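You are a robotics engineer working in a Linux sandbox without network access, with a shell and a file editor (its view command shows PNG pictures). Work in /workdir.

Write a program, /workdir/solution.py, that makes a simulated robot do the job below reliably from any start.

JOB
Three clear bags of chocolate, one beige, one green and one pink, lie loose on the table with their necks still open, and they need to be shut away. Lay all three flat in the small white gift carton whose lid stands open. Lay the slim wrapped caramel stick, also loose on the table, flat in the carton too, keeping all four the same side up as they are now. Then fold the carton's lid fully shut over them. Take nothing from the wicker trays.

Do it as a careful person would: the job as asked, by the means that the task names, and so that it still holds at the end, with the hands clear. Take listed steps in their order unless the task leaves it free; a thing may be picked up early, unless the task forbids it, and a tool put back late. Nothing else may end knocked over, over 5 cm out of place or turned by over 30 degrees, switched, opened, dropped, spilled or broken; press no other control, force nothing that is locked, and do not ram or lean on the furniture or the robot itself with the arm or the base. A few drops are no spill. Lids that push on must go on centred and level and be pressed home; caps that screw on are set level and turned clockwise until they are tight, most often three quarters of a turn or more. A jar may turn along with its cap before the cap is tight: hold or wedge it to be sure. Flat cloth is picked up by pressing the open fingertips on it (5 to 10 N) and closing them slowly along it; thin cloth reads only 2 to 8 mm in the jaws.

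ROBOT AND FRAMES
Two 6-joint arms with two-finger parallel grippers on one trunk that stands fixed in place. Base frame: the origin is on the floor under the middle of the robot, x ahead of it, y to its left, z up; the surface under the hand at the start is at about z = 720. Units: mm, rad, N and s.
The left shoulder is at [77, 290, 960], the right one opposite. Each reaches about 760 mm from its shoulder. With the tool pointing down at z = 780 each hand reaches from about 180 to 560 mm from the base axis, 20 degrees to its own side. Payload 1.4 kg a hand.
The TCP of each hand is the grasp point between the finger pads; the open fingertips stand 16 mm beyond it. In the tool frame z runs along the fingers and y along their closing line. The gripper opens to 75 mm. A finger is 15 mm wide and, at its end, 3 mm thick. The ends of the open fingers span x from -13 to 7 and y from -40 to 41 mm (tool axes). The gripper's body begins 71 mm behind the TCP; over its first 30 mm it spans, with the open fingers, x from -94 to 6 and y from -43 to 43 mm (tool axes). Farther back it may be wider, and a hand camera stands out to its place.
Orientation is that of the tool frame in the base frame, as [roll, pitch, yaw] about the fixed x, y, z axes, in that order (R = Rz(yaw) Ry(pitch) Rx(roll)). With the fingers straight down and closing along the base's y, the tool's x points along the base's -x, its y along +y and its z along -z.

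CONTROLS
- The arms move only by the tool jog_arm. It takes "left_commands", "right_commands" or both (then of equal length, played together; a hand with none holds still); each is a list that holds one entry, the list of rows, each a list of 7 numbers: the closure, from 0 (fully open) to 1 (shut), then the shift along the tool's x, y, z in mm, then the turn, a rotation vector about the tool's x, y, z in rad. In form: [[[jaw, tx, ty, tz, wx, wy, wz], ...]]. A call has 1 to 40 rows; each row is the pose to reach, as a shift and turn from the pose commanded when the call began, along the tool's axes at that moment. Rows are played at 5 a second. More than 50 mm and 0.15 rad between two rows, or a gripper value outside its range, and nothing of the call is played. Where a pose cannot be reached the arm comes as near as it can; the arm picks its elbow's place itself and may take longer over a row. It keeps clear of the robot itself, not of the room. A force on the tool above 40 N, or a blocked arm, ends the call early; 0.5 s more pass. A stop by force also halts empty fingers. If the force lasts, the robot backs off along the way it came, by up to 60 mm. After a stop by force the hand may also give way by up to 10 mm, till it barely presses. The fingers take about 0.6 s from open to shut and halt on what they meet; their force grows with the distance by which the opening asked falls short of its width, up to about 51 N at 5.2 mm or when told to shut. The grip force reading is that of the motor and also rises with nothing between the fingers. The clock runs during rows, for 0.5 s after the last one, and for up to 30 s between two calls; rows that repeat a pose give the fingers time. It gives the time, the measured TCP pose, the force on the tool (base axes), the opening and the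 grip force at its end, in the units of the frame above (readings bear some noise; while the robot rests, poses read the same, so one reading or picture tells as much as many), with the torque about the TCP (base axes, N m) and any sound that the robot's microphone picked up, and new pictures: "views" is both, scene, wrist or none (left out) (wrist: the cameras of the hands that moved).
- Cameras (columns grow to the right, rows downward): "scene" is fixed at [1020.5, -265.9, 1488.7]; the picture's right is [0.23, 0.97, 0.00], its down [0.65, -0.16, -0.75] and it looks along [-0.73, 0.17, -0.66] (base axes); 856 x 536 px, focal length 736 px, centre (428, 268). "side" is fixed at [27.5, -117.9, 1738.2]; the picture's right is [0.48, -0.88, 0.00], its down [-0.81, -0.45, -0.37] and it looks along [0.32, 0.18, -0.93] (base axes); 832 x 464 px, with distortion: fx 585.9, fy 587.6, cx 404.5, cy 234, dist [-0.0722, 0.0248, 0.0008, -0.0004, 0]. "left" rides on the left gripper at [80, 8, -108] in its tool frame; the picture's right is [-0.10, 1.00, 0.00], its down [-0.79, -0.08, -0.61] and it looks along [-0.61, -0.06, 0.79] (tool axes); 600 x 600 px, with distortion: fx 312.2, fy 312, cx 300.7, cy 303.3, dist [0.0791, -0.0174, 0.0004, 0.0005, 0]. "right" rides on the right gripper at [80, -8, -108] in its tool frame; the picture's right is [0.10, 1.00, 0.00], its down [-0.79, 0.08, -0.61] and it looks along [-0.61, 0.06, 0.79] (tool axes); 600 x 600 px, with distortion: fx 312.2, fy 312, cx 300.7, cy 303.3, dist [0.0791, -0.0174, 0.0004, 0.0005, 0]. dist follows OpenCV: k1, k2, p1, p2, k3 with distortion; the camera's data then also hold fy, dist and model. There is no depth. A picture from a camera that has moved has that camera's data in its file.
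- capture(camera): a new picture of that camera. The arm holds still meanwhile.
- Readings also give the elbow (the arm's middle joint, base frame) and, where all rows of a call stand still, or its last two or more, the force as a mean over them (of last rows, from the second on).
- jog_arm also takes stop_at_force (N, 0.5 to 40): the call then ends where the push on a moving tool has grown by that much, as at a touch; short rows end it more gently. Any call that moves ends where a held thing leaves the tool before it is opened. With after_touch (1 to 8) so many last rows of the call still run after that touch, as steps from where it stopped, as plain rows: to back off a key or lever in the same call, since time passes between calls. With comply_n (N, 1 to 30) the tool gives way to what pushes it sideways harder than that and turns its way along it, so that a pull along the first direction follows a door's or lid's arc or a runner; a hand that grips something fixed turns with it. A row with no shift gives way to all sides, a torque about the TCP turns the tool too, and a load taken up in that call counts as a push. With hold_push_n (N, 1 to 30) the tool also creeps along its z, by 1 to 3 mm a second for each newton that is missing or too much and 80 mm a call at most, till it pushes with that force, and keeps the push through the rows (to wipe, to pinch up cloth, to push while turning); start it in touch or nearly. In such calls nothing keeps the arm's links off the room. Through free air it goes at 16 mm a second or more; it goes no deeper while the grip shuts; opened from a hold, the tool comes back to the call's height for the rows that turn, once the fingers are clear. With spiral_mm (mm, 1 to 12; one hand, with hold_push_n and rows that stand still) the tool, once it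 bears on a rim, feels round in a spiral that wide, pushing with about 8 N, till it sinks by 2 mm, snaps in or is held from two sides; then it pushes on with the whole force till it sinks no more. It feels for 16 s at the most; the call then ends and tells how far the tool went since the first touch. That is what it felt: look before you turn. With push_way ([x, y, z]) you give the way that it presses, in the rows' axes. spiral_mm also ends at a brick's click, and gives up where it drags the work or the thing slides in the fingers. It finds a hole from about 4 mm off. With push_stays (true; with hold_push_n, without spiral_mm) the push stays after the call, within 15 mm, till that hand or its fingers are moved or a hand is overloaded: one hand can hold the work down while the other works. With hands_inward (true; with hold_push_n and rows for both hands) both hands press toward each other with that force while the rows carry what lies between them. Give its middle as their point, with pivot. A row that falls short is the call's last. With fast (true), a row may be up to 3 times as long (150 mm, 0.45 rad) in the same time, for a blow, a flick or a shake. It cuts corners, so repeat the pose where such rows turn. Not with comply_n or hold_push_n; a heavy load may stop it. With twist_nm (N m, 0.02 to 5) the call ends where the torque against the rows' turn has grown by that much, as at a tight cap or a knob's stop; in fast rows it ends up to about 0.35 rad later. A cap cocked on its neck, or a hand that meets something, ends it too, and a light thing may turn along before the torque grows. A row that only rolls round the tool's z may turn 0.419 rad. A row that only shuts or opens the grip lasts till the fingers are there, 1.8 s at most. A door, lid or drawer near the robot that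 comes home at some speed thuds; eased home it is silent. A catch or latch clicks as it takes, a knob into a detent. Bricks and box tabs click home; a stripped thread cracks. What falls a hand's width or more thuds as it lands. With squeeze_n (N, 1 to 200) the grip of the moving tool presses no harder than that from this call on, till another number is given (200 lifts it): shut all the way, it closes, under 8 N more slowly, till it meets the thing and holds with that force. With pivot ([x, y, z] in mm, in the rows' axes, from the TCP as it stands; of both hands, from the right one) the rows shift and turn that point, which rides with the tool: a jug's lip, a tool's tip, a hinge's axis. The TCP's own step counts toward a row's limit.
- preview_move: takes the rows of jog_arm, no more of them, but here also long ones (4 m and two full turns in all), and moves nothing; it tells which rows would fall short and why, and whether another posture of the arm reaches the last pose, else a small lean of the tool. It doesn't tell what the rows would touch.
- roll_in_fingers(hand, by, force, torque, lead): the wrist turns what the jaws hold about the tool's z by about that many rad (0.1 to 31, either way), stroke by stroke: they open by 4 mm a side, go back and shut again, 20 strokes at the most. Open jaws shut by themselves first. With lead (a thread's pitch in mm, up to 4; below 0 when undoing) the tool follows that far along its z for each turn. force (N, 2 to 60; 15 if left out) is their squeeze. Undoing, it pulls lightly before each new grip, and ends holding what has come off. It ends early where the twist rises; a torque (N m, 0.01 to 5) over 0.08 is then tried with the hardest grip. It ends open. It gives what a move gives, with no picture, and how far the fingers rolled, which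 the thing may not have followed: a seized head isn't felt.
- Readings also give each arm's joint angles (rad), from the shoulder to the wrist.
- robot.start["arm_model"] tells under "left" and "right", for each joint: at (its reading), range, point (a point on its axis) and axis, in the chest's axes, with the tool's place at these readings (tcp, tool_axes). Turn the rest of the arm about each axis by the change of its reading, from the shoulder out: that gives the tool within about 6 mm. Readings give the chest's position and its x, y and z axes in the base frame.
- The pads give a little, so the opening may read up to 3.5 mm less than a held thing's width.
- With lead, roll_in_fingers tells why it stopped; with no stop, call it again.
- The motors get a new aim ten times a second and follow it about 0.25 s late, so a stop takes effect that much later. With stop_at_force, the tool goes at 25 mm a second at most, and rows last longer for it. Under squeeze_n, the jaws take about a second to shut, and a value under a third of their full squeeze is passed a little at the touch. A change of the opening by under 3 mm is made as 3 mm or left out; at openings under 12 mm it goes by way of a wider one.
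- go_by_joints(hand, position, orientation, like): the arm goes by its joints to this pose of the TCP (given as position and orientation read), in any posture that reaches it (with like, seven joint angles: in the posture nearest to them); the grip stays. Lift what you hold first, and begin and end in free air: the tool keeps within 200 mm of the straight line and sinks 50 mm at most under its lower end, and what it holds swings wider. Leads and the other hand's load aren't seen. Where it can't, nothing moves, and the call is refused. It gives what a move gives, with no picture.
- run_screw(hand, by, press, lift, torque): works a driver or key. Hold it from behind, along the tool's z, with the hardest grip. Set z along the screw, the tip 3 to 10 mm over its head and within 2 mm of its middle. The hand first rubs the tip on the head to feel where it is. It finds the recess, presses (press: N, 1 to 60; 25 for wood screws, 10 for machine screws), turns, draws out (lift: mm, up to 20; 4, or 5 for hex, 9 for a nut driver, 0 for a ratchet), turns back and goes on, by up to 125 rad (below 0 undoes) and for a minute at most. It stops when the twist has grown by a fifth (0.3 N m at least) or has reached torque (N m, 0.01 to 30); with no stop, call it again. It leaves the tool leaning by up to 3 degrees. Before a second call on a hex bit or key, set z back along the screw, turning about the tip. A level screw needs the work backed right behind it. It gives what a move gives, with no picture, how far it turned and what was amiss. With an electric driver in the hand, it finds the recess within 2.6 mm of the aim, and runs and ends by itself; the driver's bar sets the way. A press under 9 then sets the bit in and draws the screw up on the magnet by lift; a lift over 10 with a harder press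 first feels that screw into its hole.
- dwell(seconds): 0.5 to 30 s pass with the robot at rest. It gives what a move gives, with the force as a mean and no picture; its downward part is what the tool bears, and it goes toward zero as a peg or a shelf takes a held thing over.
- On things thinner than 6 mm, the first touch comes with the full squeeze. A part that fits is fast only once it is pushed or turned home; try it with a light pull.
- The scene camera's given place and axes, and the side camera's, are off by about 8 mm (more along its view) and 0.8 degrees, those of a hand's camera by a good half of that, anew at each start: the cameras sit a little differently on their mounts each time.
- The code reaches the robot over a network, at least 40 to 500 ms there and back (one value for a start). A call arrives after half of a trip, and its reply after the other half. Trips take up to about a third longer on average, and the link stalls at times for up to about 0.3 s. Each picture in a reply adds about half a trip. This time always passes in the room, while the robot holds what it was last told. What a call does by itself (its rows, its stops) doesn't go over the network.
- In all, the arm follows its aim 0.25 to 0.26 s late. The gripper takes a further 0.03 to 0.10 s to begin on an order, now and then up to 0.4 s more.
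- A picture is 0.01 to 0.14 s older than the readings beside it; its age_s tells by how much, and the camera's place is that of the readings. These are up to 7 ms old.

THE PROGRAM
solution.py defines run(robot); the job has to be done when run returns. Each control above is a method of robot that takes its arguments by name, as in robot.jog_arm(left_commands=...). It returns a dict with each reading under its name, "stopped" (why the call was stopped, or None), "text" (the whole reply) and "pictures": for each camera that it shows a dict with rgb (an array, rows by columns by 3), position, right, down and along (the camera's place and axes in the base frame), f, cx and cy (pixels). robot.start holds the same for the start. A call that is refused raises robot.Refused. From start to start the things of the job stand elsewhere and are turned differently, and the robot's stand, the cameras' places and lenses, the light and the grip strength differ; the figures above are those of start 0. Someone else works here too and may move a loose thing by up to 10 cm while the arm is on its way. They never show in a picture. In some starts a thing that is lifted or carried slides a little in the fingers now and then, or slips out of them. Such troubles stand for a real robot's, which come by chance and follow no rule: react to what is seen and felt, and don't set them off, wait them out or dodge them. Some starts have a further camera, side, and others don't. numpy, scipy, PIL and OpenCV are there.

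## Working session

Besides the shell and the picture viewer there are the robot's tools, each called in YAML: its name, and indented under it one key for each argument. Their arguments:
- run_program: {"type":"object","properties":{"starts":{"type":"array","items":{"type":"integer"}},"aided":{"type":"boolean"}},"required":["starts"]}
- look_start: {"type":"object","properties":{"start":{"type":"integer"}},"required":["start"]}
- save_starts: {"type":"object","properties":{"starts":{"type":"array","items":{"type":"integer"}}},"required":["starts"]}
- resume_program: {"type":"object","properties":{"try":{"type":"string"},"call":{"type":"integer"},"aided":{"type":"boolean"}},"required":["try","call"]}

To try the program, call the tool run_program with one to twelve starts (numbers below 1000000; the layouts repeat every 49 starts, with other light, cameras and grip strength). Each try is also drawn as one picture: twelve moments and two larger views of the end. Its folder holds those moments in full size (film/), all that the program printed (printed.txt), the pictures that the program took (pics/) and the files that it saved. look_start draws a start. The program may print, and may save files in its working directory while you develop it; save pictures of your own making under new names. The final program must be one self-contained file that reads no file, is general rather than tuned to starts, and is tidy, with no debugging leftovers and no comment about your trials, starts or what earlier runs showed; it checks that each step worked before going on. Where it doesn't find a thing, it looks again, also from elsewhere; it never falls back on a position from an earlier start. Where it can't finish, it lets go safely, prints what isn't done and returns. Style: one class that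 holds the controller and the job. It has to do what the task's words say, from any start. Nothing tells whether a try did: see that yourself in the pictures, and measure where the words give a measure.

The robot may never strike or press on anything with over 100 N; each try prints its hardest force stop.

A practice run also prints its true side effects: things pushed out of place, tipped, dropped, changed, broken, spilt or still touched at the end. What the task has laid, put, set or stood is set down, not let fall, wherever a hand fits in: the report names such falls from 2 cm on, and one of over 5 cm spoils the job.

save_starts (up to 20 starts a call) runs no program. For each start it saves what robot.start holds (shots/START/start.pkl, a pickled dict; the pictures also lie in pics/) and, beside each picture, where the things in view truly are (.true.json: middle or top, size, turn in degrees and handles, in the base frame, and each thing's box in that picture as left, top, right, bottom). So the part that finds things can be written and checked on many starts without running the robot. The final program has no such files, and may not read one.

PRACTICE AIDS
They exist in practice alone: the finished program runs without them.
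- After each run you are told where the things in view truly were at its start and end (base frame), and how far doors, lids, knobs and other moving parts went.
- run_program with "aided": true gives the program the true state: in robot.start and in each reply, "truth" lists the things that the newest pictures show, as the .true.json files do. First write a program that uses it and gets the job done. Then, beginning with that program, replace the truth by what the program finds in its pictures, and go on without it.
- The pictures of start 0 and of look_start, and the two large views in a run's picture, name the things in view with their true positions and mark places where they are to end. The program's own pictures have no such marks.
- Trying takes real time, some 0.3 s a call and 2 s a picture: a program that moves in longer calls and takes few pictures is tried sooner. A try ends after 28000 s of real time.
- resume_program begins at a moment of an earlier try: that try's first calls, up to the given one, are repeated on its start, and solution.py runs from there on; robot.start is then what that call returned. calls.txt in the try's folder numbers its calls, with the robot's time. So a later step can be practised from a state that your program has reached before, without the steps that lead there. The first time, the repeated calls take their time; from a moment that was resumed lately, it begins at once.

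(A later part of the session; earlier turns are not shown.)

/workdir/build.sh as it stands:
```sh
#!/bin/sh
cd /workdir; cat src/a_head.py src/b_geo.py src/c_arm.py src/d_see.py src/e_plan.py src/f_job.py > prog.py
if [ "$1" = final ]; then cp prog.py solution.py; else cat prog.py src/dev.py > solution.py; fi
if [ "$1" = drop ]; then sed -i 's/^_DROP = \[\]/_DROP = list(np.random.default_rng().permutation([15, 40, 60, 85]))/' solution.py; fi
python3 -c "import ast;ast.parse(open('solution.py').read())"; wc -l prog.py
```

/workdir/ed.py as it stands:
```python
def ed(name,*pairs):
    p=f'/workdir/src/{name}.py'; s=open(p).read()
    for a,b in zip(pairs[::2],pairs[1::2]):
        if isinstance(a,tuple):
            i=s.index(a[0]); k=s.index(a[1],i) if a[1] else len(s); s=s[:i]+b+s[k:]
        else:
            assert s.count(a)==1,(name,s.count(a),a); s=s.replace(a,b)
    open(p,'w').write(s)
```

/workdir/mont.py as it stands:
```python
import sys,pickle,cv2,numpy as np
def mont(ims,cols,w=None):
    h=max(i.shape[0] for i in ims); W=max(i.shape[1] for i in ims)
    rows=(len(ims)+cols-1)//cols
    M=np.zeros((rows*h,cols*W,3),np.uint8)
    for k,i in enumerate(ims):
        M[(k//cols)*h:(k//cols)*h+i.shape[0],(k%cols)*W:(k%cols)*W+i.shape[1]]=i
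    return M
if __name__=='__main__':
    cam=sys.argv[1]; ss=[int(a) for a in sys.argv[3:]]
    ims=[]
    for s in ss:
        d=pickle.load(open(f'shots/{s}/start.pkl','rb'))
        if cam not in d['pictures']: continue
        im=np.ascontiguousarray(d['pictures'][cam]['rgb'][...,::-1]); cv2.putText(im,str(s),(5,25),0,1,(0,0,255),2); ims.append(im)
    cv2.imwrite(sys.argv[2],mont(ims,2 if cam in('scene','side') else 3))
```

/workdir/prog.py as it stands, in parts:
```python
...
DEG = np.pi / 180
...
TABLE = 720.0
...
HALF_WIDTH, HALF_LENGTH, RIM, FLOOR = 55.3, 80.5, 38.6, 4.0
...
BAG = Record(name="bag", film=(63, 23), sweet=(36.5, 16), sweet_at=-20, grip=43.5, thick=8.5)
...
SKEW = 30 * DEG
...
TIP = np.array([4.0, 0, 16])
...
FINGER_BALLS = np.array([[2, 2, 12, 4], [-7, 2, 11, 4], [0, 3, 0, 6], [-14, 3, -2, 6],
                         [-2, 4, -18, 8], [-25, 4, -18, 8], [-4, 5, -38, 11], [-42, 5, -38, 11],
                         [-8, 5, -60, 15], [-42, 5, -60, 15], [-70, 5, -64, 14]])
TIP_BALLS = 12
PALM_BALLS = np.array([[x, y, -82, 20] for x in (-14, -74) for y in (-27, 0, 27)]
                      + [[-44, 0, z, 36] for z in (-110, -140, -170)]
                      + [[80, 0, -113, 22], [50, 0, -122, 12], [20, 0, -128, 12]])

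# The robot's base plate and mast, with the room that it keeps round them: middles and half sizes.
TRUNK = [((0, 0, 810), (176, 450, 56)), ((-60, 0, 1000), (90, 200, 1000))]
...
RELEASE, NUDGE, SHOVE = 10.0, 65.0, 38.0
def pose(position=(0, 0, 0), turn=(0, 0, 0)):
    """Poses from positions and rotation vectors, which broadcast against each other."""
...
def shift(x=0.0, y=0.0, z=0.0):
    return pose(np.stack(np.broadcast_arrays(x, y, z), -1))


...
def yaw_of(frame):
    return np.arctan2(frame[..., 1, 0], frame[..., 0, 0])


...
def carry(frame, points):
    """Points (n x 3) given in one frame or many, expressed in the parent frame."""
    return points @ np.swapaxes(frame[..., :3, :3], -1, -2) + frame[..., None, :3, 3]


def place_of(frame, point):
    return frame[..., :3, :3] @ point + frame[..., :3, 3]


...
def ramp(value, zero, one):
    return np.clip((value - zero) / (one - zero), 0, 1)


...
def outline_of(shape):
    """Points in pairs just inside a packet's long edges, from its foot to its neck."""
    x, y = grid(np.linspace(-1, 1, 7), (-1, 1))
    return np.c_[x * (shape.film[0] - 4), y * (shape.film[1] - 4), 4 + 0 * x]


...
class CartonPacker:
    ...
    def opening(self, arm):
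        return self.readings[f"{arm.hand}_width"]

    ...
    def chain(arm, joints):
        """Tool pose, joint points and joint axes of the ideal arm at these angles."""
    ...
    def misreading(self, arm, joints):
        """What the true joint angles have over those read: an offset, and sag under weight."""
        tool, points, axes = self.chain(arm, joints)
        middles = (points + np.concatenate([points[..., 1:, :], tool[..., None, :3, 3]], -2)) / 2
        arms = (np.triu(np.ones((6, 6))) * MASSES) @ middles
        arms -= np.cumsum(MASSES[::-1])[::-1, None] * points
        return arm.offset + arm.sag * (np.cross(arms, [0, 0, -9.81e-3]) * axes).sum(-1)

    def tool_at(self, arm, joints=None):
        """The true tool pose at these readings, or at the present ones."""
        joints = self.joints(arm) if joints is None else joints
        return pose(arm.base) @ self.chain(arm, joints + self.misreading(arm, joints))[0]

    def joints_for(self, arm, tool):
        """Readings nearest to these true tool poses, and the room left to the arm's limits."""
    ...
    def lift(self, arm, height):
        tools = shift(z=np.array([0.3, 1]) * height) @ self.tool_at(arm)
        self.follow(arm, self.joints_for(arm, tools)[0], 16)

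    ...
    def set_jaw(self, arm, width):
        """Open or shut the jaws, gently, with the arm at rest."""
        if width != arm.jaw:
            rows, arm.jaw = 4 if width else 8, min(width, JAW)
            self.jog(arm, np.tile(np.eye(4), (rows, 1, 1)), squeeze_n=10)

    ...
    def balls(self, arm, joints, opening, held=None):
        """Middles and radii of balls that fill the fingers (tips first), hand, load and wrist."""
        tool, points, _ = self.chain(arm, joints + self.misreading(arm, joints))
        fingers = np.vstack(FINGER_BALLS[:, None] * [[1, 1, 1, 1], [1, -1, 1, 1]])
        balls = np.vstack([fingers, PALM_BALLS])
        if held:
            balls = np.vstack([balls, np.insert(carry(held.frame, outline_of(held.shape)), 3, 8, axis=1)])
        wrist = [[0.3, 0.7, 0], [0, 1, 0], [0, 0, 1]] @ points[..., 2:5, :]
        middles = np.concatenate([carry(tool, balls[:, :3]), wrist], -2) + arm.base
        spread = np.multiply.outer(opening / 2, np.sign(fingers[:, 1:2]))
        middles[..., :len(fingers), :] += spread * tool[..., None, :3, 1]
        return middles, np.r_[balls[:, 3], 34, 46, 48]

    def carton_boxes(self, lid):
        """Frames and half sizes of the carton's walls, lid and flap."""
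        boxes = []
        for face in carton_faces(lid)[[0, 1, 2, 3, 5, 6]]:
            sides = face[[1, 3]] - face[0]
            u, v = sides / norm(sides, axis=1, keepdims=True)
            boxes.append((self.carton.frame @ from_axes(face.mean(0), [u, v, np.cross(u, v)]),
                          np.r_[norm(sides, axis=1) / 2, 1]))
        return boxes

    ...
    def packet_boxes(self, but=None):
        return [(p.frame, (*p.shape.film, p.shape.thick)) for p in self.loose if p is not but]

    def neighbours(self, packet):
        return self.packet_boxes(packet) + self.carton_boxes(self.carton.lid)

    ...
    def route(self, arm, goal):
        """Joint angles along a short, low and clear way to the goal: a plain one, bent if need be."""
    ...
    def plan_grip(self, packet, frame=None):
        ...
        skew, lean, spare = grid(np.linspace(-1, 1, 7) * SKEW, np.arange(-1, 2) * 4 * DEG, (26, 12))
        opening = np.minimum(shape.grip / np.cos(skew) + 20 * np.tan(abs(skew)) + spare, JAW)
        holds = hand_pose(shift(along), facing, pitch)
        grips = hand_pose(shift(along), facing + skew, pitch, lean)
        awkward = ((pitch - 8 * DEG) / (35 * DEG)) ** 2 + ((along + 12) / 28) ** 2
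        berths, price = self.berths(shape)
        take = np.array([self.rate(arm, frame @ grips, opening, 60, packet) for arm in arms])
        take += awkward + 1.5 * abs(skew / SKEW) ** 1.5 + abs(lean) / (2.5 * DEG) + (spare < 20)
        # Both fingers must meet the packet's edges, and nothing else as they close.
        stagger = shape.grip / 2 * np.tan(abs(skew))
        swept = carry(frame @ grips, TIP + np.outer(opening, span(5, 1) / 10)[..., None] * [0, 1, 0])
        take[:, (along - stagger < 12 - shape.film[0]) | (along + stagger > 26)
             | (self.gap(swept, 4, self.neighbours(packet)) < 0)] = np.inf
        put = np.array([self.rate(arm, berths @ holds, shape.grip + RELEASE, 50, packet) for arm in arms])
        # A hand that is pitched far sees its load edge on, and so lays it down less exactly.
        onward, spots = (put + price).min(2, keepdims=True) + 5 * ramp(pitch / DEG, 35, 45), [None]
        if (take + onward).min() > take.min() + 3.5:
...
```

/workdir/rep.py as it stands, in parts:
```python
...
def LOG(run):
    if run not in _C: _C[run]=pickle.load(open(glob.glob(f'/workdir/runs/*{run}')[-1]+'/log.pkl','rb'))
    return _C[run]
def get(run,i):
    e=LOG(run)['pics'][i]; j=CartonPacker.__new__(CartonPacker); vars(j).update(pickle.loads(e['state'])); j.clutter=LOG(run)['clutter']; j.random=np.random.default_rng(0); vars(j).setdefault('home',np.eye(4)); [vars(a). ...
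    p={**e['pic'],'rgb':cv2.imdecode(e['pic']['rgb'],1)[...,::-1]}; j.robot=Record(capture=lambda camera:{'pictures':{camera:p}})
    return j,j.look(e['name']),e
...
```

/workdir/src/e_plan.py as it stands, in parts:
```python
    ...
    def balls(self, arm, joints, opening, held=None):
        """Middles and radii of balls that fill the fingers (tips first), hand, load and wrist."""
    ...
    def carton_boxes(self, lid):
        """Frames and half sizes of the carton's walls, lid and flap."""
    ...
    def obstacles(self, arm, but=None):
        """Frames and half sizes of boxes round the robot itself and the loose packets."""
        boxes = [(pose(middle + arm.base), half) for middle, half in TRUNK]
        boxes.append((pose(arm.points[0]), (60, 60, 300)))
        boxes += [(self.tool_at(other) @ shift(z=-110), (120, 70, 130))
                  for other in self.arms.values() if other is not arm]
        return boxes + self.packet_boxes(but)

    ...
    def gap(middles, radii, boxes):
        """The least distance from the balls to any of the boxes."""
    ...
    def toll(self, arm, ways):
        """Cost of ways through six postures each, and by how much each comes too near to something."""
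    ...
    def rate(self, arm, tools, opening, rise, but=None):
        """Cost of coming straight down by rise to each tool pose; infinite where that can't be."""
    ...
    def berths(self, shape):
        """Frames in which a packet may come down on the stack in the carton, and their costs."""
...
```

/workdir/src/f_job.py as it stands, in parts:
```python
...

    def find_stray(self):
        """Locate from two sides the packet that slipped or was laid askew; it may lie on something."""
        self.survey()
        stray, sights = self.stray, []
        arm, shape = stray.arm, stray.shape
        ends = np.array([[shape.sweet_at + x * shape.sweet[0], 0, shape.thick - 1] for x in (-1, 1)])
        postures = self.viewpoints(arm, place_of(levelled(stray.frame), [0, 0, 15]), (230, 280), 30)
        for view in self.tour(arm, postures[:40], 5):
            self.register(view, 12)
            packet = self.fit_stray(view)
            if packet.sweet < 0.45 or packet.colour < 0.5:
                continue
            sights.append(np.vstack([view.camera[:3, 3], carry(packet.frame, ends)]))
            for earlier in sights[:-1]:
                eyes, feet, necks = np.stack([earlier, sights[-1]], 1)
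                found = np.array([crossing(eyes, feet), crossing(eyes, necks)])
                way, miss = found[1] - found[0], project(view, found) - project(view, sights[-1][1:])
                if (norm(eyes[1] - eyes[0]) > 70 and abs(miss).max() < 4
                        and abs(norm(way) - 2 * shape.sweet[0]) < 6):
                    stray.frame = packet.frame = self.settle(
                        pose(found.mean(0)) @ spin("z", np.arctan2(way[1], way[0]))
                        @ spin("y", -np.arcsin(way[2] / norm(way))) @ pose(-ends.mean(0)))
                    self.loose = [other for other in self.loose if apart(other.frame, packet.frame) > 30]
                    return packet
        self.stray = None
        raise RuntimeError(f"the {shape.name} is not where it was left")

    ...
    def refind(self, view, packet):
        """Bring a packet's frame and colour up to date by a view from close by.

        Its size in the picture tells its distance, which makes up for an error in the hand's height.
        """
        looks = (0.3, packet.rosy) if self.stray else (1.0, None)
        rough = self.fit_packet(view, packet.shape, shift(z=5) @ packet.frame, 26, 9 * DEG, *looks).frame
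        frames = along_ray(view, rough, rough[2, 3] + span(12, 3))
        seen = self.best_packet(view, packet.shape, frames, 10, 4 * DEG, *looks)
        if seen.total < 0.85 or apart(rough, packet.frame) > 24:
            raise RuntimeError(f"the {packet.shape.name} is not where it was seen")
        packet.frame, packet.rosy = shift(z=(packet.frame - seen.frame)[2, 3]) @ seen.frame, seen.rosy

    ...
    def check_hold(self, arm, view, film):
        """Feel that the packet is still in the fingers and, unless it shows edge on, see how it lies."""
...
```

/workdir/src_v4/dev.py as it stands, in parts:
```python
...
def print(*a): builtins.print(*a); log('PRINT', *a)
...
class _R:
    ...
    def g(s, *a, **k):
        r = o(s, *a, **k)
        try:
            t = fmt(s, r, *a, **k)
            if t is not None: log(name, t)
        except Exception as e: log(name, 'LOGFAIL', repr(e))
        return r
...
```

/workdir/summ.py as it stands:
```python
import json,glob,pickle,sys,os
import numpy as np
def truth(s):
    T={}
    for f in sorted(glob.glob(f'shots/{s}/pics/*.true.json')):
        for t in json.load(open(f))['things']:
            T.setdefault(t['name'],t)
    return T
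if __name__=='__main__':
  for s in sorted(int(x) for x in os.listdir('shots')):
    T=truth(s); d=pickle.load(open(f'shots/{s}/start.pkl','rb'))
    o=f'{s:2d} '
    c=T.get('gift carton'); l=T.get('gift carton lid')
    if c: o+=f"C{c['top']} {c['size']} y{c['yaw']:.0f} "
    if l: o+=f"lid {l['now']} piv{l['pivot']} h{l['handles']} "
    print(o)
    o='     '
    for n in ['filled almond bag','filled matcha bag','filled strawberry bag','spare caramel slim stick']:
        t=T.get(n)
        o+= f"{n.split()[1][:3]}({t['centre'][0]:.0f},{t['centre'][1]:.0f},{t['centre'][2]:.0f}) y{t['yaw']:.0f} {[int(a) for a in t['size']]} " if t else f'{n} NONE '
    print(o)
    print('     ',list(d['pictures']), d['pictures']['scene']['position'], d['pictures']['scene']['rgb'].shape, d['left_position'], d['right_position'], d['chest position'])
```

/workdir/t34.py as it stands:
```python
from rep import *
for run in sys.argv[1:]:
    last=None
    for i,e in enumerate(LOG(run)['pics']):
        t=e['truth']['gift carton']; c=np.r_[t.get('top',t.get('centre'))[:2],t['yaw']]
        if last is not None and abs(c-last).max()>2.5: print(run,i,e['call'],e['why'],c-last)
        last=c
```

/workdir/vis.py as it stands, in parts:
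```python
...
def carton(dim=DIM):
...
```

```bash
cd /workdir && export OMP_NUM_THREADS=1 OPENBLAS_NUM_THREADS=1; rm -rf runs/*/pics; python3 t34.py 021_start67 021_start72; grep -v "best_packet\|slide\|attempt\|set_jaw\|fit_carton\|note_pack\|TEXT" runs/021_start67/out.txt | sed 's/fit_packet //; s/ tilt0//; s/ sz[78]//; s/  */ /g; s/ rot\[.*//; s/ o[0-9.]* s/ s/; s/ r-*0.[0-9]* c[0-9.]* t[0-9.]*//; s/moved[^E]*//' | uniq -f1 | cut -c1-110 | head -80
```

```text
021_start67 46 164 survey [159. 143.  33.]
021_start67 54 173 approach [ 0. 11.  2.]
021_start67 55 176 pick [ 3. 41. 12.]
021_start67 56 186 pick [5. 0. 7.]
021_start67 57 188 lay [ 5. 64. -9.]
021_start67 62 211 survey [14. -3. 18.]
021_start67 72 234 pick [ 4. -2.  9.]
021_start72 26 65 pick [ 9. -1.  3.]
021_start72 32 85 lay [-1. -3.  0.]
[4] search_carton [321.1 -27.7 709. ]/-108.7 met172 share0.98 ERR [ 7.5 1.7 -11. ]/0.3
[10] sight_carton p4 met141 share0.88 ERR [-1.4 -1.1 -4.4]/-0.1
[12] sight_carton p5 met127 share0.88 ERR [0.6 2.1 3.8]/-1.3
[28] calibrate n10 miss[2.6 1.7 1.5 1.8 3.1 2. 0.6 0.6 1.3 1.1] ERR [-2. 0.8 0. ]/-0.2
 off[-0.4 0.1 -0.3 -2.9 -0.6 1.8] sag[0.6 0.4 6.6 7.9] m[ 1.1 -4.5 2.4]
 off[ 0. -0.4 -0. 1.9 1.2 1.1] sag[0.5 0.4 4.8 4.7] m[ 1.4 -1.1 0.8]
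[34] track_carton [322. -15.2 720. ]/-109.2 lid121.0 ERR [-4.5 -1.5 0. ]/-0.2
[34] plan_grip 0.2 left p-7 s0 l0 a-12 w70 
[36] plan_grip 0.3 left p-7 s0 l0 a-12 w70 
[45] lower h2.2 d[ 0.6 -0.1]
[48] p20 pick s0.95 ERR strawberry [ 1.5 0.6 -0.9]/-1.4 tilt1
[50] p21 lay s0.99 ERR strawberry [ 0.8 0.7 -0.8]/-2.0 tilt1
[59] lower h2.5 d[-0.6 0.5]
[64] p22 lay s0.93 ERR strawberry [-0.7 0.5 0. ]/-1.6
[64] count_in True [ 1.4 -1.4 4. ]/90.2 carton ERR [ 0. -1.9 0. ]/-0.8
[69] track_carton [322. -15. 720.]/-109.1 lid121.0 ERR [-4.7 -1.7 0. ]/-0.1
[69] plan_grip 6.0 right p-30 s-20 l0 a5 w75 RELAY [ 460. -240. 720.]/90.0
[71] plan_grip 6.7 right p-30 s-20 l0 a5 w75 RELAY [ 460. -240. 720.]/90.0
[71] plan_nudge none
[79] lower h6.0 d[-2.1 -1.4]
[82] p29 pick s0.68 ERR matcha [-0.4 0.9 4.5]/-1.0
[91] lower h5.8 d[ 2.5 -0. ]
[99] track_carton [322. -15. 720.]/-109.1 lid121.0 ERR [-4.7 -1.6 0. ]/-0.1
[99] plan_grip 0.0 right p7 s0 l0 a-12 w70 
[112] lower h0.3 d[-0.7 -0.9]
[115] p36 pick s0.89 ERR matcha [-1.1 0.8 -1.6]/-0.5 tilt1
[117] p37 lay s0.97 ERR matcha [-1.7 -1.3 2.4]/-0.3 tilt1
[126] lower h3.2 d[3. 2.]
[131] p38 lay s0.93 ERR matcha [-0.2 -2. -0.5]/-1.1
[131] count_in True [-1.8 1.3 12.5]/-98.0 carton ERR [-0.8 1. 0. ]/-0.1
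[136] track_carton [321.9 -14.5 720. ]/-109.1 lid121.0 ERR [-5.2 -1.9 0. ]/-0.1
[136] plan_grip 10.3 right p-38 s-30 l0 a5 w74 
[138] plan_grip 8.5 right p-38 s-30 l0 a5 w75 
[138] plan_nudge none
[145] lower h8.5 d[1.2 4.1]
[148] p45 pick s0.56 ERR almond [-2.8 -3. 7.1]/-0.4
[148] PRINT Setback: the bag can't be laid in as it is held.
[156] lower h8.3 d[6.3 4.1]
[171] search_carton [478.9 125.1 717. ]/104.0 met133 share0.81 ERR [-2.6 -1.5 -3. ]/-180.0
[171] track_carton [478.9 125.1 720. ]/104.0 lid136.9 ERR [-2.6 -1.5 0. ]/-180.0
[171] plan_grip 0.6 right p30 s0 l0 a-12 w70 
[183] lower h2.4 d[0.6 0.3]
[186] p56 pick s0.69 ERR almond [ 1.9 -0.8 2.4]/-0.5 tilt1
[188] p57 lay s0.77 ERR almond [1.9 2.4 4.7]/-0.0 tilt1
[192] search_carton [492.4 240.6 718.2]/-64.3 met126 share0.85 ERR [-2.1 -0.7 -1.8]/-0.3
[192] PRINT Setback: the bag can't be laid in as it is held.
[204] lower h4.0 d[4.9 2. ]
[218] search_carton [505.7 238.6 720.2]/-46.4 met125 share0.86 ERR [-3.5 0.2 0.2]/-0.4
[218] track_carton [505.7 238.6 720. ]/-46.4 lid106.6 ERR [-3.5 0.2 0. ]/-0.4
[218] plan_grip 1.3 left p23 s0 l0 a-12 w70 
[220] plan_grip 1.6 left p15 s0 l0 a-12 w56 
[231] lower h-0.9 d[ 1.5 -1. ]
[234] p72 pick s0.71 ERR almond [ 3.5 4. -3.1]/-1.6 tilt1
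[236] p73 lay s0.77 ERR almond [ 6.7 2.1 -2.8]/-1.4 tilt1
[245] lower h-2.5 d[2. 1.5]
[250] p74 lay s0.58 ERR almond [4.8 5.2 0. ]/-1.8
[250] count_in True [-5. 1.6 21. ]/89.9 carton ERR [-3.1 3.5 0. ]/-0.7
[255] track_carton [510.7 236.8 720. ]/-37.6 lid106.6 ERR [-2.7 1.5 0. ]/-0.6
[258] plan_grip 0.7 left p23 s0 l0 a-28 w54 
[260] plan_grip 0.6 left p23 s0 l0 a-28 w54 
[272] lower h0.3 d[ 0.4 -0.2]
[275] p82 pick s0.64 ERR caramel [ 2.5 2.3 -1.5]/0.0
[276] PRINT Setback: the left arm was stopped: stopped in row 11 (left hand): the held thing left the tool; th
[282] track_carton [510.7 236.4 720. ]/-37.7 lid106.6 ERR [-2.4 1.2 0. ]/-0.7
[294] PRINT Setback: the caramel stick is not where it was left.
[299] track_carton [510.9 236.1 720. ]/-37.6 lid106.6 ERR [-2.1 1. 0. ]/-0.6
[329] plan_grip 20.1 left p-30 s30 l0 a5 w70 
[331] PRINT Setback: the caramel stick is not where it was seen.
[336] track_carton [510.9 236.4 720. ]/-37.7 lid106.6 ERR [-2.3 1.3 0. ]/-0.7
[368] plan_grip 24.0 left p-30 s30 l-4 a5 w70 
[370] plan_grip 20.0 left p-22 s30 l-4 a5 w70 
[370] plan_nudge none
[373] PRINT Setback: the caramel stick is not where it was seen.
[381] track_carton [509.6 235. 720. ]/-37.9 lid106.6 ERR [-2.5 -0.7 0. ]/-0.9
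[411] plan_grip 21.3 left p-30 s30 l-4 a-28 w70 
[413] plan_grip 20.6 left p38 s30 l4 a5 w70 
[413] plan_nudge none
[416] PRINT Setback: the caramel stick is not where it was seen.
[423] track_carton [509.8 234.5 720. ]/-37.9 lid106.6 ERR [-2.1 -0.9 0. ]/-0.9
[453] plan_grip 21.2 left p38 s30 l4 a5 w70 
```

```bash
cd /workdir && export OMP_NUM_THREADS=1 OPENBLAS_NUM_THREADS=1; cat > t41.py <<'E'
from rep import *
run,p,a,b=sys.argv[1],*map(int,sys.argv[2:5]); j,v,e=get(run,p)
B=j.carton_boxes(j.carton.lid)
for m in LOG(run)['moves']:
    if a<=m['n']<=b and m['why']!='lower':
        arm=j.arms[m['hand']]; g=j.tool_at(arm,m['W'][-1]); h=j.tool_at(arm,m['got'])
        W=np.vstack([m['here'],m['W']]); Q=np.concatenate([np.linspace(p,q,30) for p,q in zip(W,W[1:])])
        mid,rad=j.balls(arm,Q,60.,None)
        G=np.array([j.gap(mid[:,s],rad[s],B) for s in (slice(0,22),slice(22,31),slice(31,34),slice(34,37))])
        print(m['n'],m['hand'][0],m['why'],g[:3,3].round(),(h-g)[:3,3].round(),'q',m['got'].round(2),'gap',G.min(1).round(),G.min(0).argmin(), 'trunk',j.gap(mid,rad,j.obstacles(arm)[:3]).min().round())
E
python3 t41.py 021_start67 45 137 176; sed -n '155,166p' runs/021_start67/calls.txt | cut -c1-150; ls runs/021_start67/film
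```

```text
138 r travel [ 245. -153.  764.] [-2. -1. -0.] q [0.25 0.77 2.06 0.78 1.1  0.66] gap [24. 22. 44. 28.] 149 trunk 34.0
140 r slide [ 247. -149.  752.] [ 1.  1. -0.] q [0.26 0.82 2.04 0.74 1.08 0.7 ] gap [25. 23. 32. 28.] 0 trunk 32.0
146 r lift [ 249. -145.  774.] [ 0. -0. -2.] q [0.25 0.76 2.04 0.8  1.06 0.69] gap [14. 13. 23. 28.] 59 trunk 37.0
148 r travel [520. -26. 762.] [ 0. -1.  2.] q [0.3  1.06 1.37 0.45 0.94 1.92] gap [-11.  -5.  29.  28.] 62 trunk 37.0
149 r slide [520. -26. 758.] [ 0.  1. -1.] q [0.3  1.08 1.35 0.46 0.93 1.91] gap [ 72.  98. 150. 117.] 29 trunk 252.0
150 r slide [520. -26. 747.] [-0. -1. -1.] q [0.29 1.11 1.35 0.43 0.92 1.92] gap [ 72.  93. 147. 112.] 0 trunk 250.0
157 r lift [527. -21. 782.] [-0. -1. -6.] q [0.29 1.06 1.32 0.49 0.9  1.91] gap [ 78.  95. 144. 107.] 29 trunk 250.0
160 r lift [527. -22. 823.] [0. 0. 0.] q [0.29 0.96 1.31 0.59 0.9  1.91] gap [ 78. 108. 159. 130.] 0 trunk 261.0
161 r travel [ 329. -301. 1021.] [-0. -1.  2.] q [-0.03 -0.09  1.72  1.28  1.32 -0.83] gap [ 92. 114. 172. 156.] 69 trunk 85.0
171 r travel [477.   4. 827.] [ 4. -2.  8.] q [ 0.78  0.77  1.44  0.5   1.78 -1.11] gap [ 53. 104.  99. 184.] 119 trunk 86.0
174 r travel [521. -11. 770.] [-6.  2. -7.] q [ 0.5   1.1   1.01  0.74  1.08 -1.04] gap [ 55.  99. 103. 154.] 66 trunk 202.0
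176 r slide [525. -18. 758.] [-0.  2. -0.] q [ 0.48  1.11  1.03  0.69  1.1  -1.02] gap [ 61.  99. 126. 146.] 0 trunk 268.0
155 378.5 s jog_arm
156 379.3 s jog_arm
157 380.9 s jog_arm
158 382.5 s jog_arm
159 384.1 s jog_arm
160 385.5 s jog_arm
161 387.3 s jog_arm
162 396.1 s jog_arm
163 396.9 s jog_arm
164 396.9 s capture
165 397.1 s capture
166 397.4 s capture
00_0s.png
01_57s.png
02_125s.png
03_215s.png
04_328s.png
05_459s.png
06_650s.png
07_769s.png
08_903s.png
09_1070s.png
10_1290s.png
11_1468s.png
```

```bash
cd /workdir && export OMP_NUM_THREADS=1 OPENBLAS_NUM_THREADS=1; cat > t42.py <<'E'
from rep import *
run='021_start67'; j,v,e=get(run,45); arm=j.arms['right']; j.check_hold(arm,v,1.)
B=j.carton_boxes(j.carton.lid); C=inv(j.carton.frame)
m=[m for m in LOG(run)['moves'] if m['n']==148][0]
W=np.vstack([m['here'],m['W']]); print(W.round(2), j.toll(arm,W[None]))
Q=np.concatenate([np.linspace(W[i],W[i+1],c) for i,c in enumerate((8,11,16,11,8))])
mid,rad=j.balls(arm,Q,j.opening(arm),arm.held)
for q,m_ in list(zip(Q,mid))[:36:2]:
    g=[j.gap(m_[s][None],rad[s],B)[0] for s in (slice(0,22),slice(22,34),slice(34,48),slice(48,51))]
    H=C@j.tool_at(arm,q)@arm.held.frame
    print(np.round(g),H[:3,3].round(),(np.arcsin(H[2,0])/DEG).round(),(yaw_of(H)/DEG).round())
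fr,pr=j.berths(BAG); T=fr@inv(arm.held.frame); q,room=j.joints_for(arm,T); print(room.max(), (room>.03).sum(), np.isfinite(j.rate(arm,T,53.5,40)).sum(), inv(arm.held.frame).round(2))
E
python3 t42.py; python3 rep.py 021_start67 39 45 46
```

```text
[[0.25 0.76 2.04 0.8  1.06 0.69]
 [0.21 0.78 1.86 0.99 1.09 0.64]
 [0.21 0.75 1.94 0.7  1.   0.87]
 [0.3  0.95 1.47 0.57 0.92 1.67]
 [0.29 1.01 1.39 0.54 0.96 1.96]
 [0.3  1.07 1.36 0.46 0.93 1.92]] (array([1297.44]), array([7.5]))
[22. 13. 36. 28.] [141. -50.  43.] 1.0 -104.0
[17.  9. 29. 35.] [140. -41.  49.] 1.0 -104.0
[13.  4. 23. 43.] [139. -32.  56.] 1.0 -104.0
[ 9.  0. 19. 51.] [138. -24.  63.] 2.0 -104.0
[ 6. -1. 17. 56.] [138. -19.  67.] 2.0 -103.0
[ 5. -3. 12. 57.] [130. -14.  61.] 0.0 -106.0
[ 3. -4.  6. 58.] [122.  -8.  55.] -1.0 -109.0
[ 1. -5. -0. 59.] [114.  -2.  51.] -2.0 -111.0
[-1. -4. -7. 60.] [106.   5.  47.] -2.0 -114.0
[-3. -2. -7. 61.] [98. 11. 44.] -3.0 -117.0
[-6.  3. -8. 65.] [88. 20. 43.] -3.0 -119.0
[-4.  7. -8. 72.] [67. 38. 42.] -4.0 -123.0
[ 3.  8. -6. 80.] [47. 56. 42.] -4.0 -128.0
[-6. 13. -4. 90.] [27. 74. 42.] -4.0 -132.0
[  4.  25.   1. 100.] [ 7. 91. 44.] -4.0 -137.0
[ 17.  41.   2. 109.] [-13. 107.  47.] -3.0 -141.0
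[ 31.  58.   6. 118.] [-33. 124.  50.] -2.0 -145.0
[ 45.  76.  27. 123.] [-52. 139.  55.] -1.0 -149.0
0.8719255408764677 124 0 [[  0.79  -0.     0.61 -25.91]
 [ -0.    -1.    -0.    -0.  ]
 [  0.61   0.    -0.79  10.26]
 [  0.     0.     0.     1.  ]]
```

View /workdir/v/a.png

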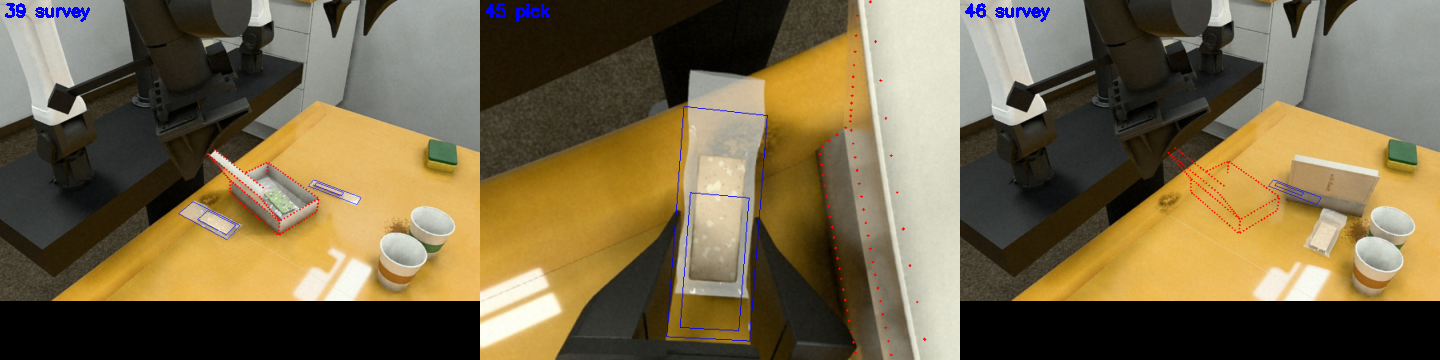

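```bash
cd /workdir && export OMP_NUM_THREADS=1 OPENBLAS_NUM_THREADS=1; cat > t43.py <<'E'
from rep import *
run='021_start67'; j,v,e=get(run,45); arm=j.arms['right']; j.check_hold(arm,v,1.)
m=[m for m in LOG(run)['moves'] if m['n']==148][0]
mid,rad=j.balls(arm,np.array([m['here'],m['W'][-1]]),j.opening(arm),arm.held)
print([j.gap(mid,rad,[b]).round() for b in j.obstacles(arm)])
E
python3 t43.py; python3 t41.py 021_start72 25 62 66; python3 t41.py 021_start72 31 82 85
```

```text
[array([ -8., 254.]), array([123., 374.]), array([124., 296.]), array([339., 267.]), array([222.,  29.]), array([598., 319.])]
63 l lift [319. -35. 775.] [-1.  0. -3.] q [ 0.98  0.86  1.47  0.87  1.53 -1.18] gap [16. 10. 12. 44.] 55 trunk 69.0
65 l travel [437.  68. 803.] [ 1. -1.  3.] q [0.52 1.01 1.02 1.14 1.53 0.18] gap [ 3.  3. 31. 56.] 35 trunk 30.0
83 l travel [439.  65. 842.] [1. 0. 1.] q [0.53 0.71 1.41 0.8  1.6  0.27] gap [ 31.  47. 100.  86.] 0 trunk 159.0
85 l travel [ 329.  301. 1021.] [-0. -0.  1.] q [-0.04 -0.03  1.69  1.33  1.31 -0.81] gap [ 54.  78. 113. 137.] 0 trunk 86.0
```

```bash
cd /workdir && export OMP_NUM_THREADS=1 OPENBLAS_NUM_THREADS=1; python3 - <<'E'
from ed import ed
ed('e_plan',
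('''        boxes = self.obstacles(arm) + [(pose(), (2000''','''        cost += 20 * np.maximum(steps - 30'''),
'''        groups = [self.obstacles(arm, []), self.packet_boxes(), [(pose(), (2000, 2000, TABLE))],
                  self.carton_boxes(self.carton.lid) if self.carton else []]
        gaps = np.array([self.gap(middles, radii, boxes) for boxes in groups if boxes])
        steps = norm(np.diff(middles[:, :, [0, -1]], axis=1), axis=-1).mean(-1)
        gone = np.pad(steps, ((0, 0), (1, 0))).cumsum(1)
        # A way that begins or ends close to something has to draw away from it by degrees.
        wanted = np.minimum(gaps[..., :1] + gone / 12, gaps[..., -1:] + (gone[:, -1:] - gone) / 12) - 2
        short = sum(np.maximum(np.minimum(wanted, room) - gaps, 0) for room in (22, 8, 3)).max(0)
        intrusion, tight = self.intrusion(middles, radii), np.maximum(30 - gaps.min(0), 0)
        lack = np.maximum(short.max(1), (intrusion.max(1) - intrusion[:, [0, -1]].max(1)) / 2)
        cost = gone[:, -1] + 15 * lack ** 2 + 60 * short.mean(1) + 5 * tight.mean(1)
''',
('''    def obstacles(self, arm, but=None):''','''    def packet_boxes('''),
'''    def robot_boxes(self, arm):
        """Frames and half sizes of boxes round the rest of the robot."""
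        boxes = [(pose(middle + arm.base), half) for middle, half in TRUNK]
        boxes.append((pose(arm.points[0]), (60, 60, 300)))
        return boxes + [(self.tool_at(other) @ shift(z=-110), (120, 70, 130))
                        for other in self.arms.values() if other is not arm]

    def obstacles(self, arm, but=None):
        return self.robot_boxes(arm) + self.packet_boxes(but)

''',
'self.obstacles(arm, [])','self.robot_boxes(arm)')
E
./build.sh; awk 'length>110' prog.py
cat > t44.py <<'E'
from rep import *
for run,p,n in (('021_start67',45,148),('021_start72',26,65)):
  j,v,e=get(run,p); arm=j.arms[v.name]; j.check_hold(arm,v,1.)
  m=[m for m in LOG(run)['moves'] if m['n']==n][0]
  print(j.toll(arm,np.vstack([m['here'],m['W']])[None]))
  for k in range(3):
    try:
        W=np.vstack([m['here'],j.route(arm,m['W'][-1])]); Q=np.concatenate([np.linspace(p,q,30) for p,q in zip(W,W[1:])]); mid,rad=j.balls(arm,Q,43.,arm.held)
        print(j.toll(arm,W[None]),j.gap(mid,rad,j.carton_boxes(j.carton.lid)).min(),mid[:,0,2].max()-720)
    except RuntimeError as x: print(x)
E
python3 t44.py; python3 dry.py 18 28 23 7 10 20 16 29 118 128 123 5
```

```text
1465 prog.py
(array([46769.6]), array([54.86]))
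the right arm has no clear way
(array([4429.03]), array([13.75])) 8.813993453979492 54.359331778912065
(array([3350.45]), array([9.51])) 12.44598388671875 146.39067944791054
(array([433.33]), array([0.]))
(array([433.33]), array([0.])) -8.0 70.94855311512663
(array([433.33]), array([0.])) -8.0 70.94855311512663
(array([433.33]), array([0.])) -8.0 70.94855311512663
18* |0.2l ninf |5.7r p-30 s-20 RELAY |0.1r ninf SHOVE0.6 |2.6r p-22 s-30 ^185 |0.9l F0.0 ok 48s
28* |1.4r [4:0] ^244 ninf |3.8l p-15 s-30 [4:0] ^230 ninf |3.7l p-22 s0 ^105 |0.0l F0.0 ok 28s
23 |0.4l [4:1] ^171 |2.9l p7 s-30 n3.9 NUDGE |0.0l ^185 |0.0l F0.1 ok 24s
 7* |0.4r |0.9r n3.2 NUDGE |0.6r [6:0] ^128 n3.5 NUDGE n3.3 NUDGE n2.3 NUDGE |1.3r ^197 F0.1 ok 69s
10 |0.2r |1.0l ^102 ninf |3.4l p-22 s10 |0.0l F0.0 ok 24s
20* |0.0r ^181 |0.7l ninf |6.9r p-30 s30 RELAY |0.0r ^185 |0.4l F0.0 ok 31s
16* |0.0l |0.4l n1.9 NUDGE |0.1l ^190 |0.3l F0.0 ok 29s
29* |0.2l |0.5l ^116 n3.1 |3.1r p7 s0 RELAY |0.1l |0.4l ^115 F0.0 ok 29s
118* |0.1l ninf |4.5r p-22 s-20 ^159 ninf SHOVE0.6 |2.5r p-15 s-30 ^185 |1.0l F0.0 ok 31s
128* |2.4r p-15 s-20 [7:0] ^188 ninf |4.1r p-15 s-30 [4:5] ^171 ninf |3.9l p-22 s0 ^105 |0.0l F0.0 ok 27s
123 |0.4l [6:4] ^133 ninf |3.6l p0 s-30 ninf |6.0r p-30 s20 RELAY |0.1r ^195 |0.0l F0.1 ok 29s
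 5 |0.0r [6:3] ^216 |0.1l |1.9l [4:0] ^178 |0.0l F0.0 ok 28s
```

```bash
cd /workdir && export OMP_NUM_THREADS=1 OPENBLAS_NUM_THREADS=1; python3 - <<'E'
from ed import ed
ed('a_head','''TIP_BALLS = 12
''','',
'''[20, 0, -128, 12]])
''','''[20, 0, -128, 12]])
TIP_BALLS, ARM_BALLS = 12, 37
''')
ed('e_plan',
('''        """Middles and radii of balls that fill''','''    def carton_boxes('''),
'''        """Middles and radii of balls that fill the fingers (tips first), hand, wrist and load."""
        tool, points, _ = self.chain(arm, joints + self.misreading(arm, joints))
        fingers = np.vstack(FINGER_BALLS[:, None] * [[1, 1, 1, 1], [1, -1, 1, 1]])
        hand = np.vstack([fingers, PALM_BALLS])
        wrist = [[0.3, 0.7, 0], [0, 1, 0], [0, 0, 1]] @ points[..., 2:5, :]
        load = carry(held.frame, outline_of(held.shape)) if held else np.zeros((0, 3))
        middles = np.concatenate([carry(tool, hand[:, :3]), wrist, carry(tool, load)], -2) + arm.base
        spread = np.multiply.outer(opening / 2, np.sign(fingers[:, 1:2]))
        middles[..., :len(fingers), :] += spread * tool[..., None, :3, 1]
        return middles, np.r_[hand[:, 3], 34, 46, 48, np.full(len(load), 8)]

''',
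('''        groups = [self.robot_boxes''','''        short = sum('''),
'''        carton = self.carton_boxes(self.carton.lid) if self.carton else []
        pairs = [(ARM_BALLS, self.robot_boxes(arm)), (ARM_BALLS, carton), (None, arm.held and carton),
                 (None, self.packet_boxes()), (None, [(pose(), (2000, 2000, TABLE))])]
        gaps = np.array([self.gap(middles[:, :, :n], radii[:n], boxes) for n, boxes in pairs if boxes])
        steps = norm(np.diff(middles[:, :, [0, ARM_BALLS - 1]], axis=1), axis=-1).mean(-1)
        gone = np.pad(steps, ((0, 0), (1, 0))).cumsum(1)
        # A way that begins or ends close to something has to draw away from it by degrees.
        wanted = np.minimum(*(np.clip(0, gap, gap + way / 3) + way / 12 - 2
                              for gap, way in ((gaps[..., :1], gone), (gaps[..., -1:], gone[:, -1:] - gone))))
''',
'''        # Both fingers must meet''','''        straightened = carry(frame @ grips @ inv(holds), outline_of(shape))
        take += 3 * abs(skew / SKEW) * ramp(self.gap(straightened, 8, self.neighbours(packet)), 2, -4)
        # Both fingers must meet''')
E
./build.sh; awk 'length>110' prog.py; python3 t44.py; python3 dry.py 18 28 23 7 10 20 16 29 118 128 123 4
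```

```text
1468 prog.py
(array([46761.74]), array([54.86]))
(array([1046.66]), array([4.51])) 13.421844482421875 70.3253753371265
(array([2469.02]), array([9.5])) 13.421844482421875 114.34005605442974
(array([1640.49]), array([6.75])) 13.421844482421875 98.22171327676631
(array([2409.13]), array([11.37]))
(array([1447.95]), array([2.33])) -8.0 119.92828605272416
(array([563.78]), array([0.92])) -8.0 80.91392070716131
(array([1053.76]), array([0.])) -8.0 104.39976834720164
18* |0.2l ninf |5.7r p-30 s-20 RELAY |0.1r ninf SHOVE0.6 |2.6r p-22 s-30 ^185 |1.0l F0.0 ok 46s
28* |1.4r [7:1] ^196 ninf |3.8l p-15 s-30 ^210 ninf |3.7l p-22 s0 |0.0l F0.0 ok 27s
23 |0.4l [4:4] |2.9l p7 s-30 n3.9 NUDGE |0.0l ^115 |0.0l F0.1 ok 23s
 7* |0.4r |0.9r n3.2 NUDGE |0.6r ^146 n3.5 NUDGE n3.3 NUDGE n2.3 NUDGE |1.3r ^197 F0.1 ok 70s
10 |0.2r |1.0l ninf |3.4l p-22 s10 |0.0l F0.0 ok 24s
20* |0.0r [4:0] ^170 |0.7l ninf |6.9r p-30 s30 RELAY |0.0r ^134 |0.4l F0.0 ok 31s
16* |0.0l |0.4l n1.9 NUDGE |0.1l ^117 |0.3l F0.0 ok 31s
29* |0.2l |0.5l ^116 n3.1 |3.1r p7 s0 RELAY |0.1l |0.4l ^115 F0.0 ok 29s
118* |0.1l ninf |4.5r p-22 s-20 ^115 ninf SHOVE0.6 |2.5r p-15 s-30 ^185 |1.3l F0.0 ok 28s
128* |2.4r p-15 s-20 [6:4] ^191 ninf |4.1r p-15 s-30 ^183 ninf |3.9l p-22 s0 |0.0l F0.0 ok 27s
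123 |0.4l [5:0] ^153 ninf |3.6l p0 s-30 ninf |6.0r p-30 s20 RELAY |0.1r ^195 |0.0l F0.1 ok 29s
 4* |0.0r |0.0l |1.2r |0.0l Finf SHOVE0.6 F2.1 ok 24s
```

```bash
cd /workdir && python3 - <<'E'
from ed import ed
ed('f_job',
'''            if place_of(self.tool_at(arm), TIP)[2] < TABLE + RIM + 10:
                self.set_jaw(arm, max(arm.jaw, self.opening(arm) + RELEASE))
                self.lift(arm, 45)
''','''            depth = TABLE + RIM + 10 - place_of(self.tool_at(arm), TIP)[2]
            if depth > 0:
                self.set_jaw(arm, max(arm.jaw, self.opening(arm) + RELEASE))
                self.lift(arm, depth + 12)
''')
E
./build.sh; for f in runs/01[45689]*/out.txt runs/02*/out.txt; do grep -A40 "PRINT.*left the tool" $f | grep -m1 "find_stray\|not where it was left" | sed "s|^|${f:6:10} |; s/  */ /g; s/find_stray//" | cut -c1-150; done
```

```text
1469 prog.py
16_start26 [159]  p56 s0.84 c0.74 [177.5 -69. 0. ]/92.3 nod-0 ERR matcha [-1.5 1. 0. ]/-0.6 sz8 tilt0
20_start53 [102]  p37 s0.89 c0.81 [-69.5 110.7 0. ]/-149.2 nod-0 ERR matcha [-0. -0.5 0. ]/0.2 sz8 tilt0
21_start59 [172]  p52 s0.67 c0.97 [110.1 211.6 6.4]/21.5 nod5 ERR caramel [-8. 2.8 7.4]/0.4 sz7 tilt0
21_start67 [294] PRINT Setback: the caramel stick is not where it was left.
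21_start72 [168]  p59 s0.84 c1.00 [ 81.8 -163. 0. ]/-154.1 nod-0 ERR almond [-2.1 0.5 0. ]/-1.6 sz8 tilt0
```

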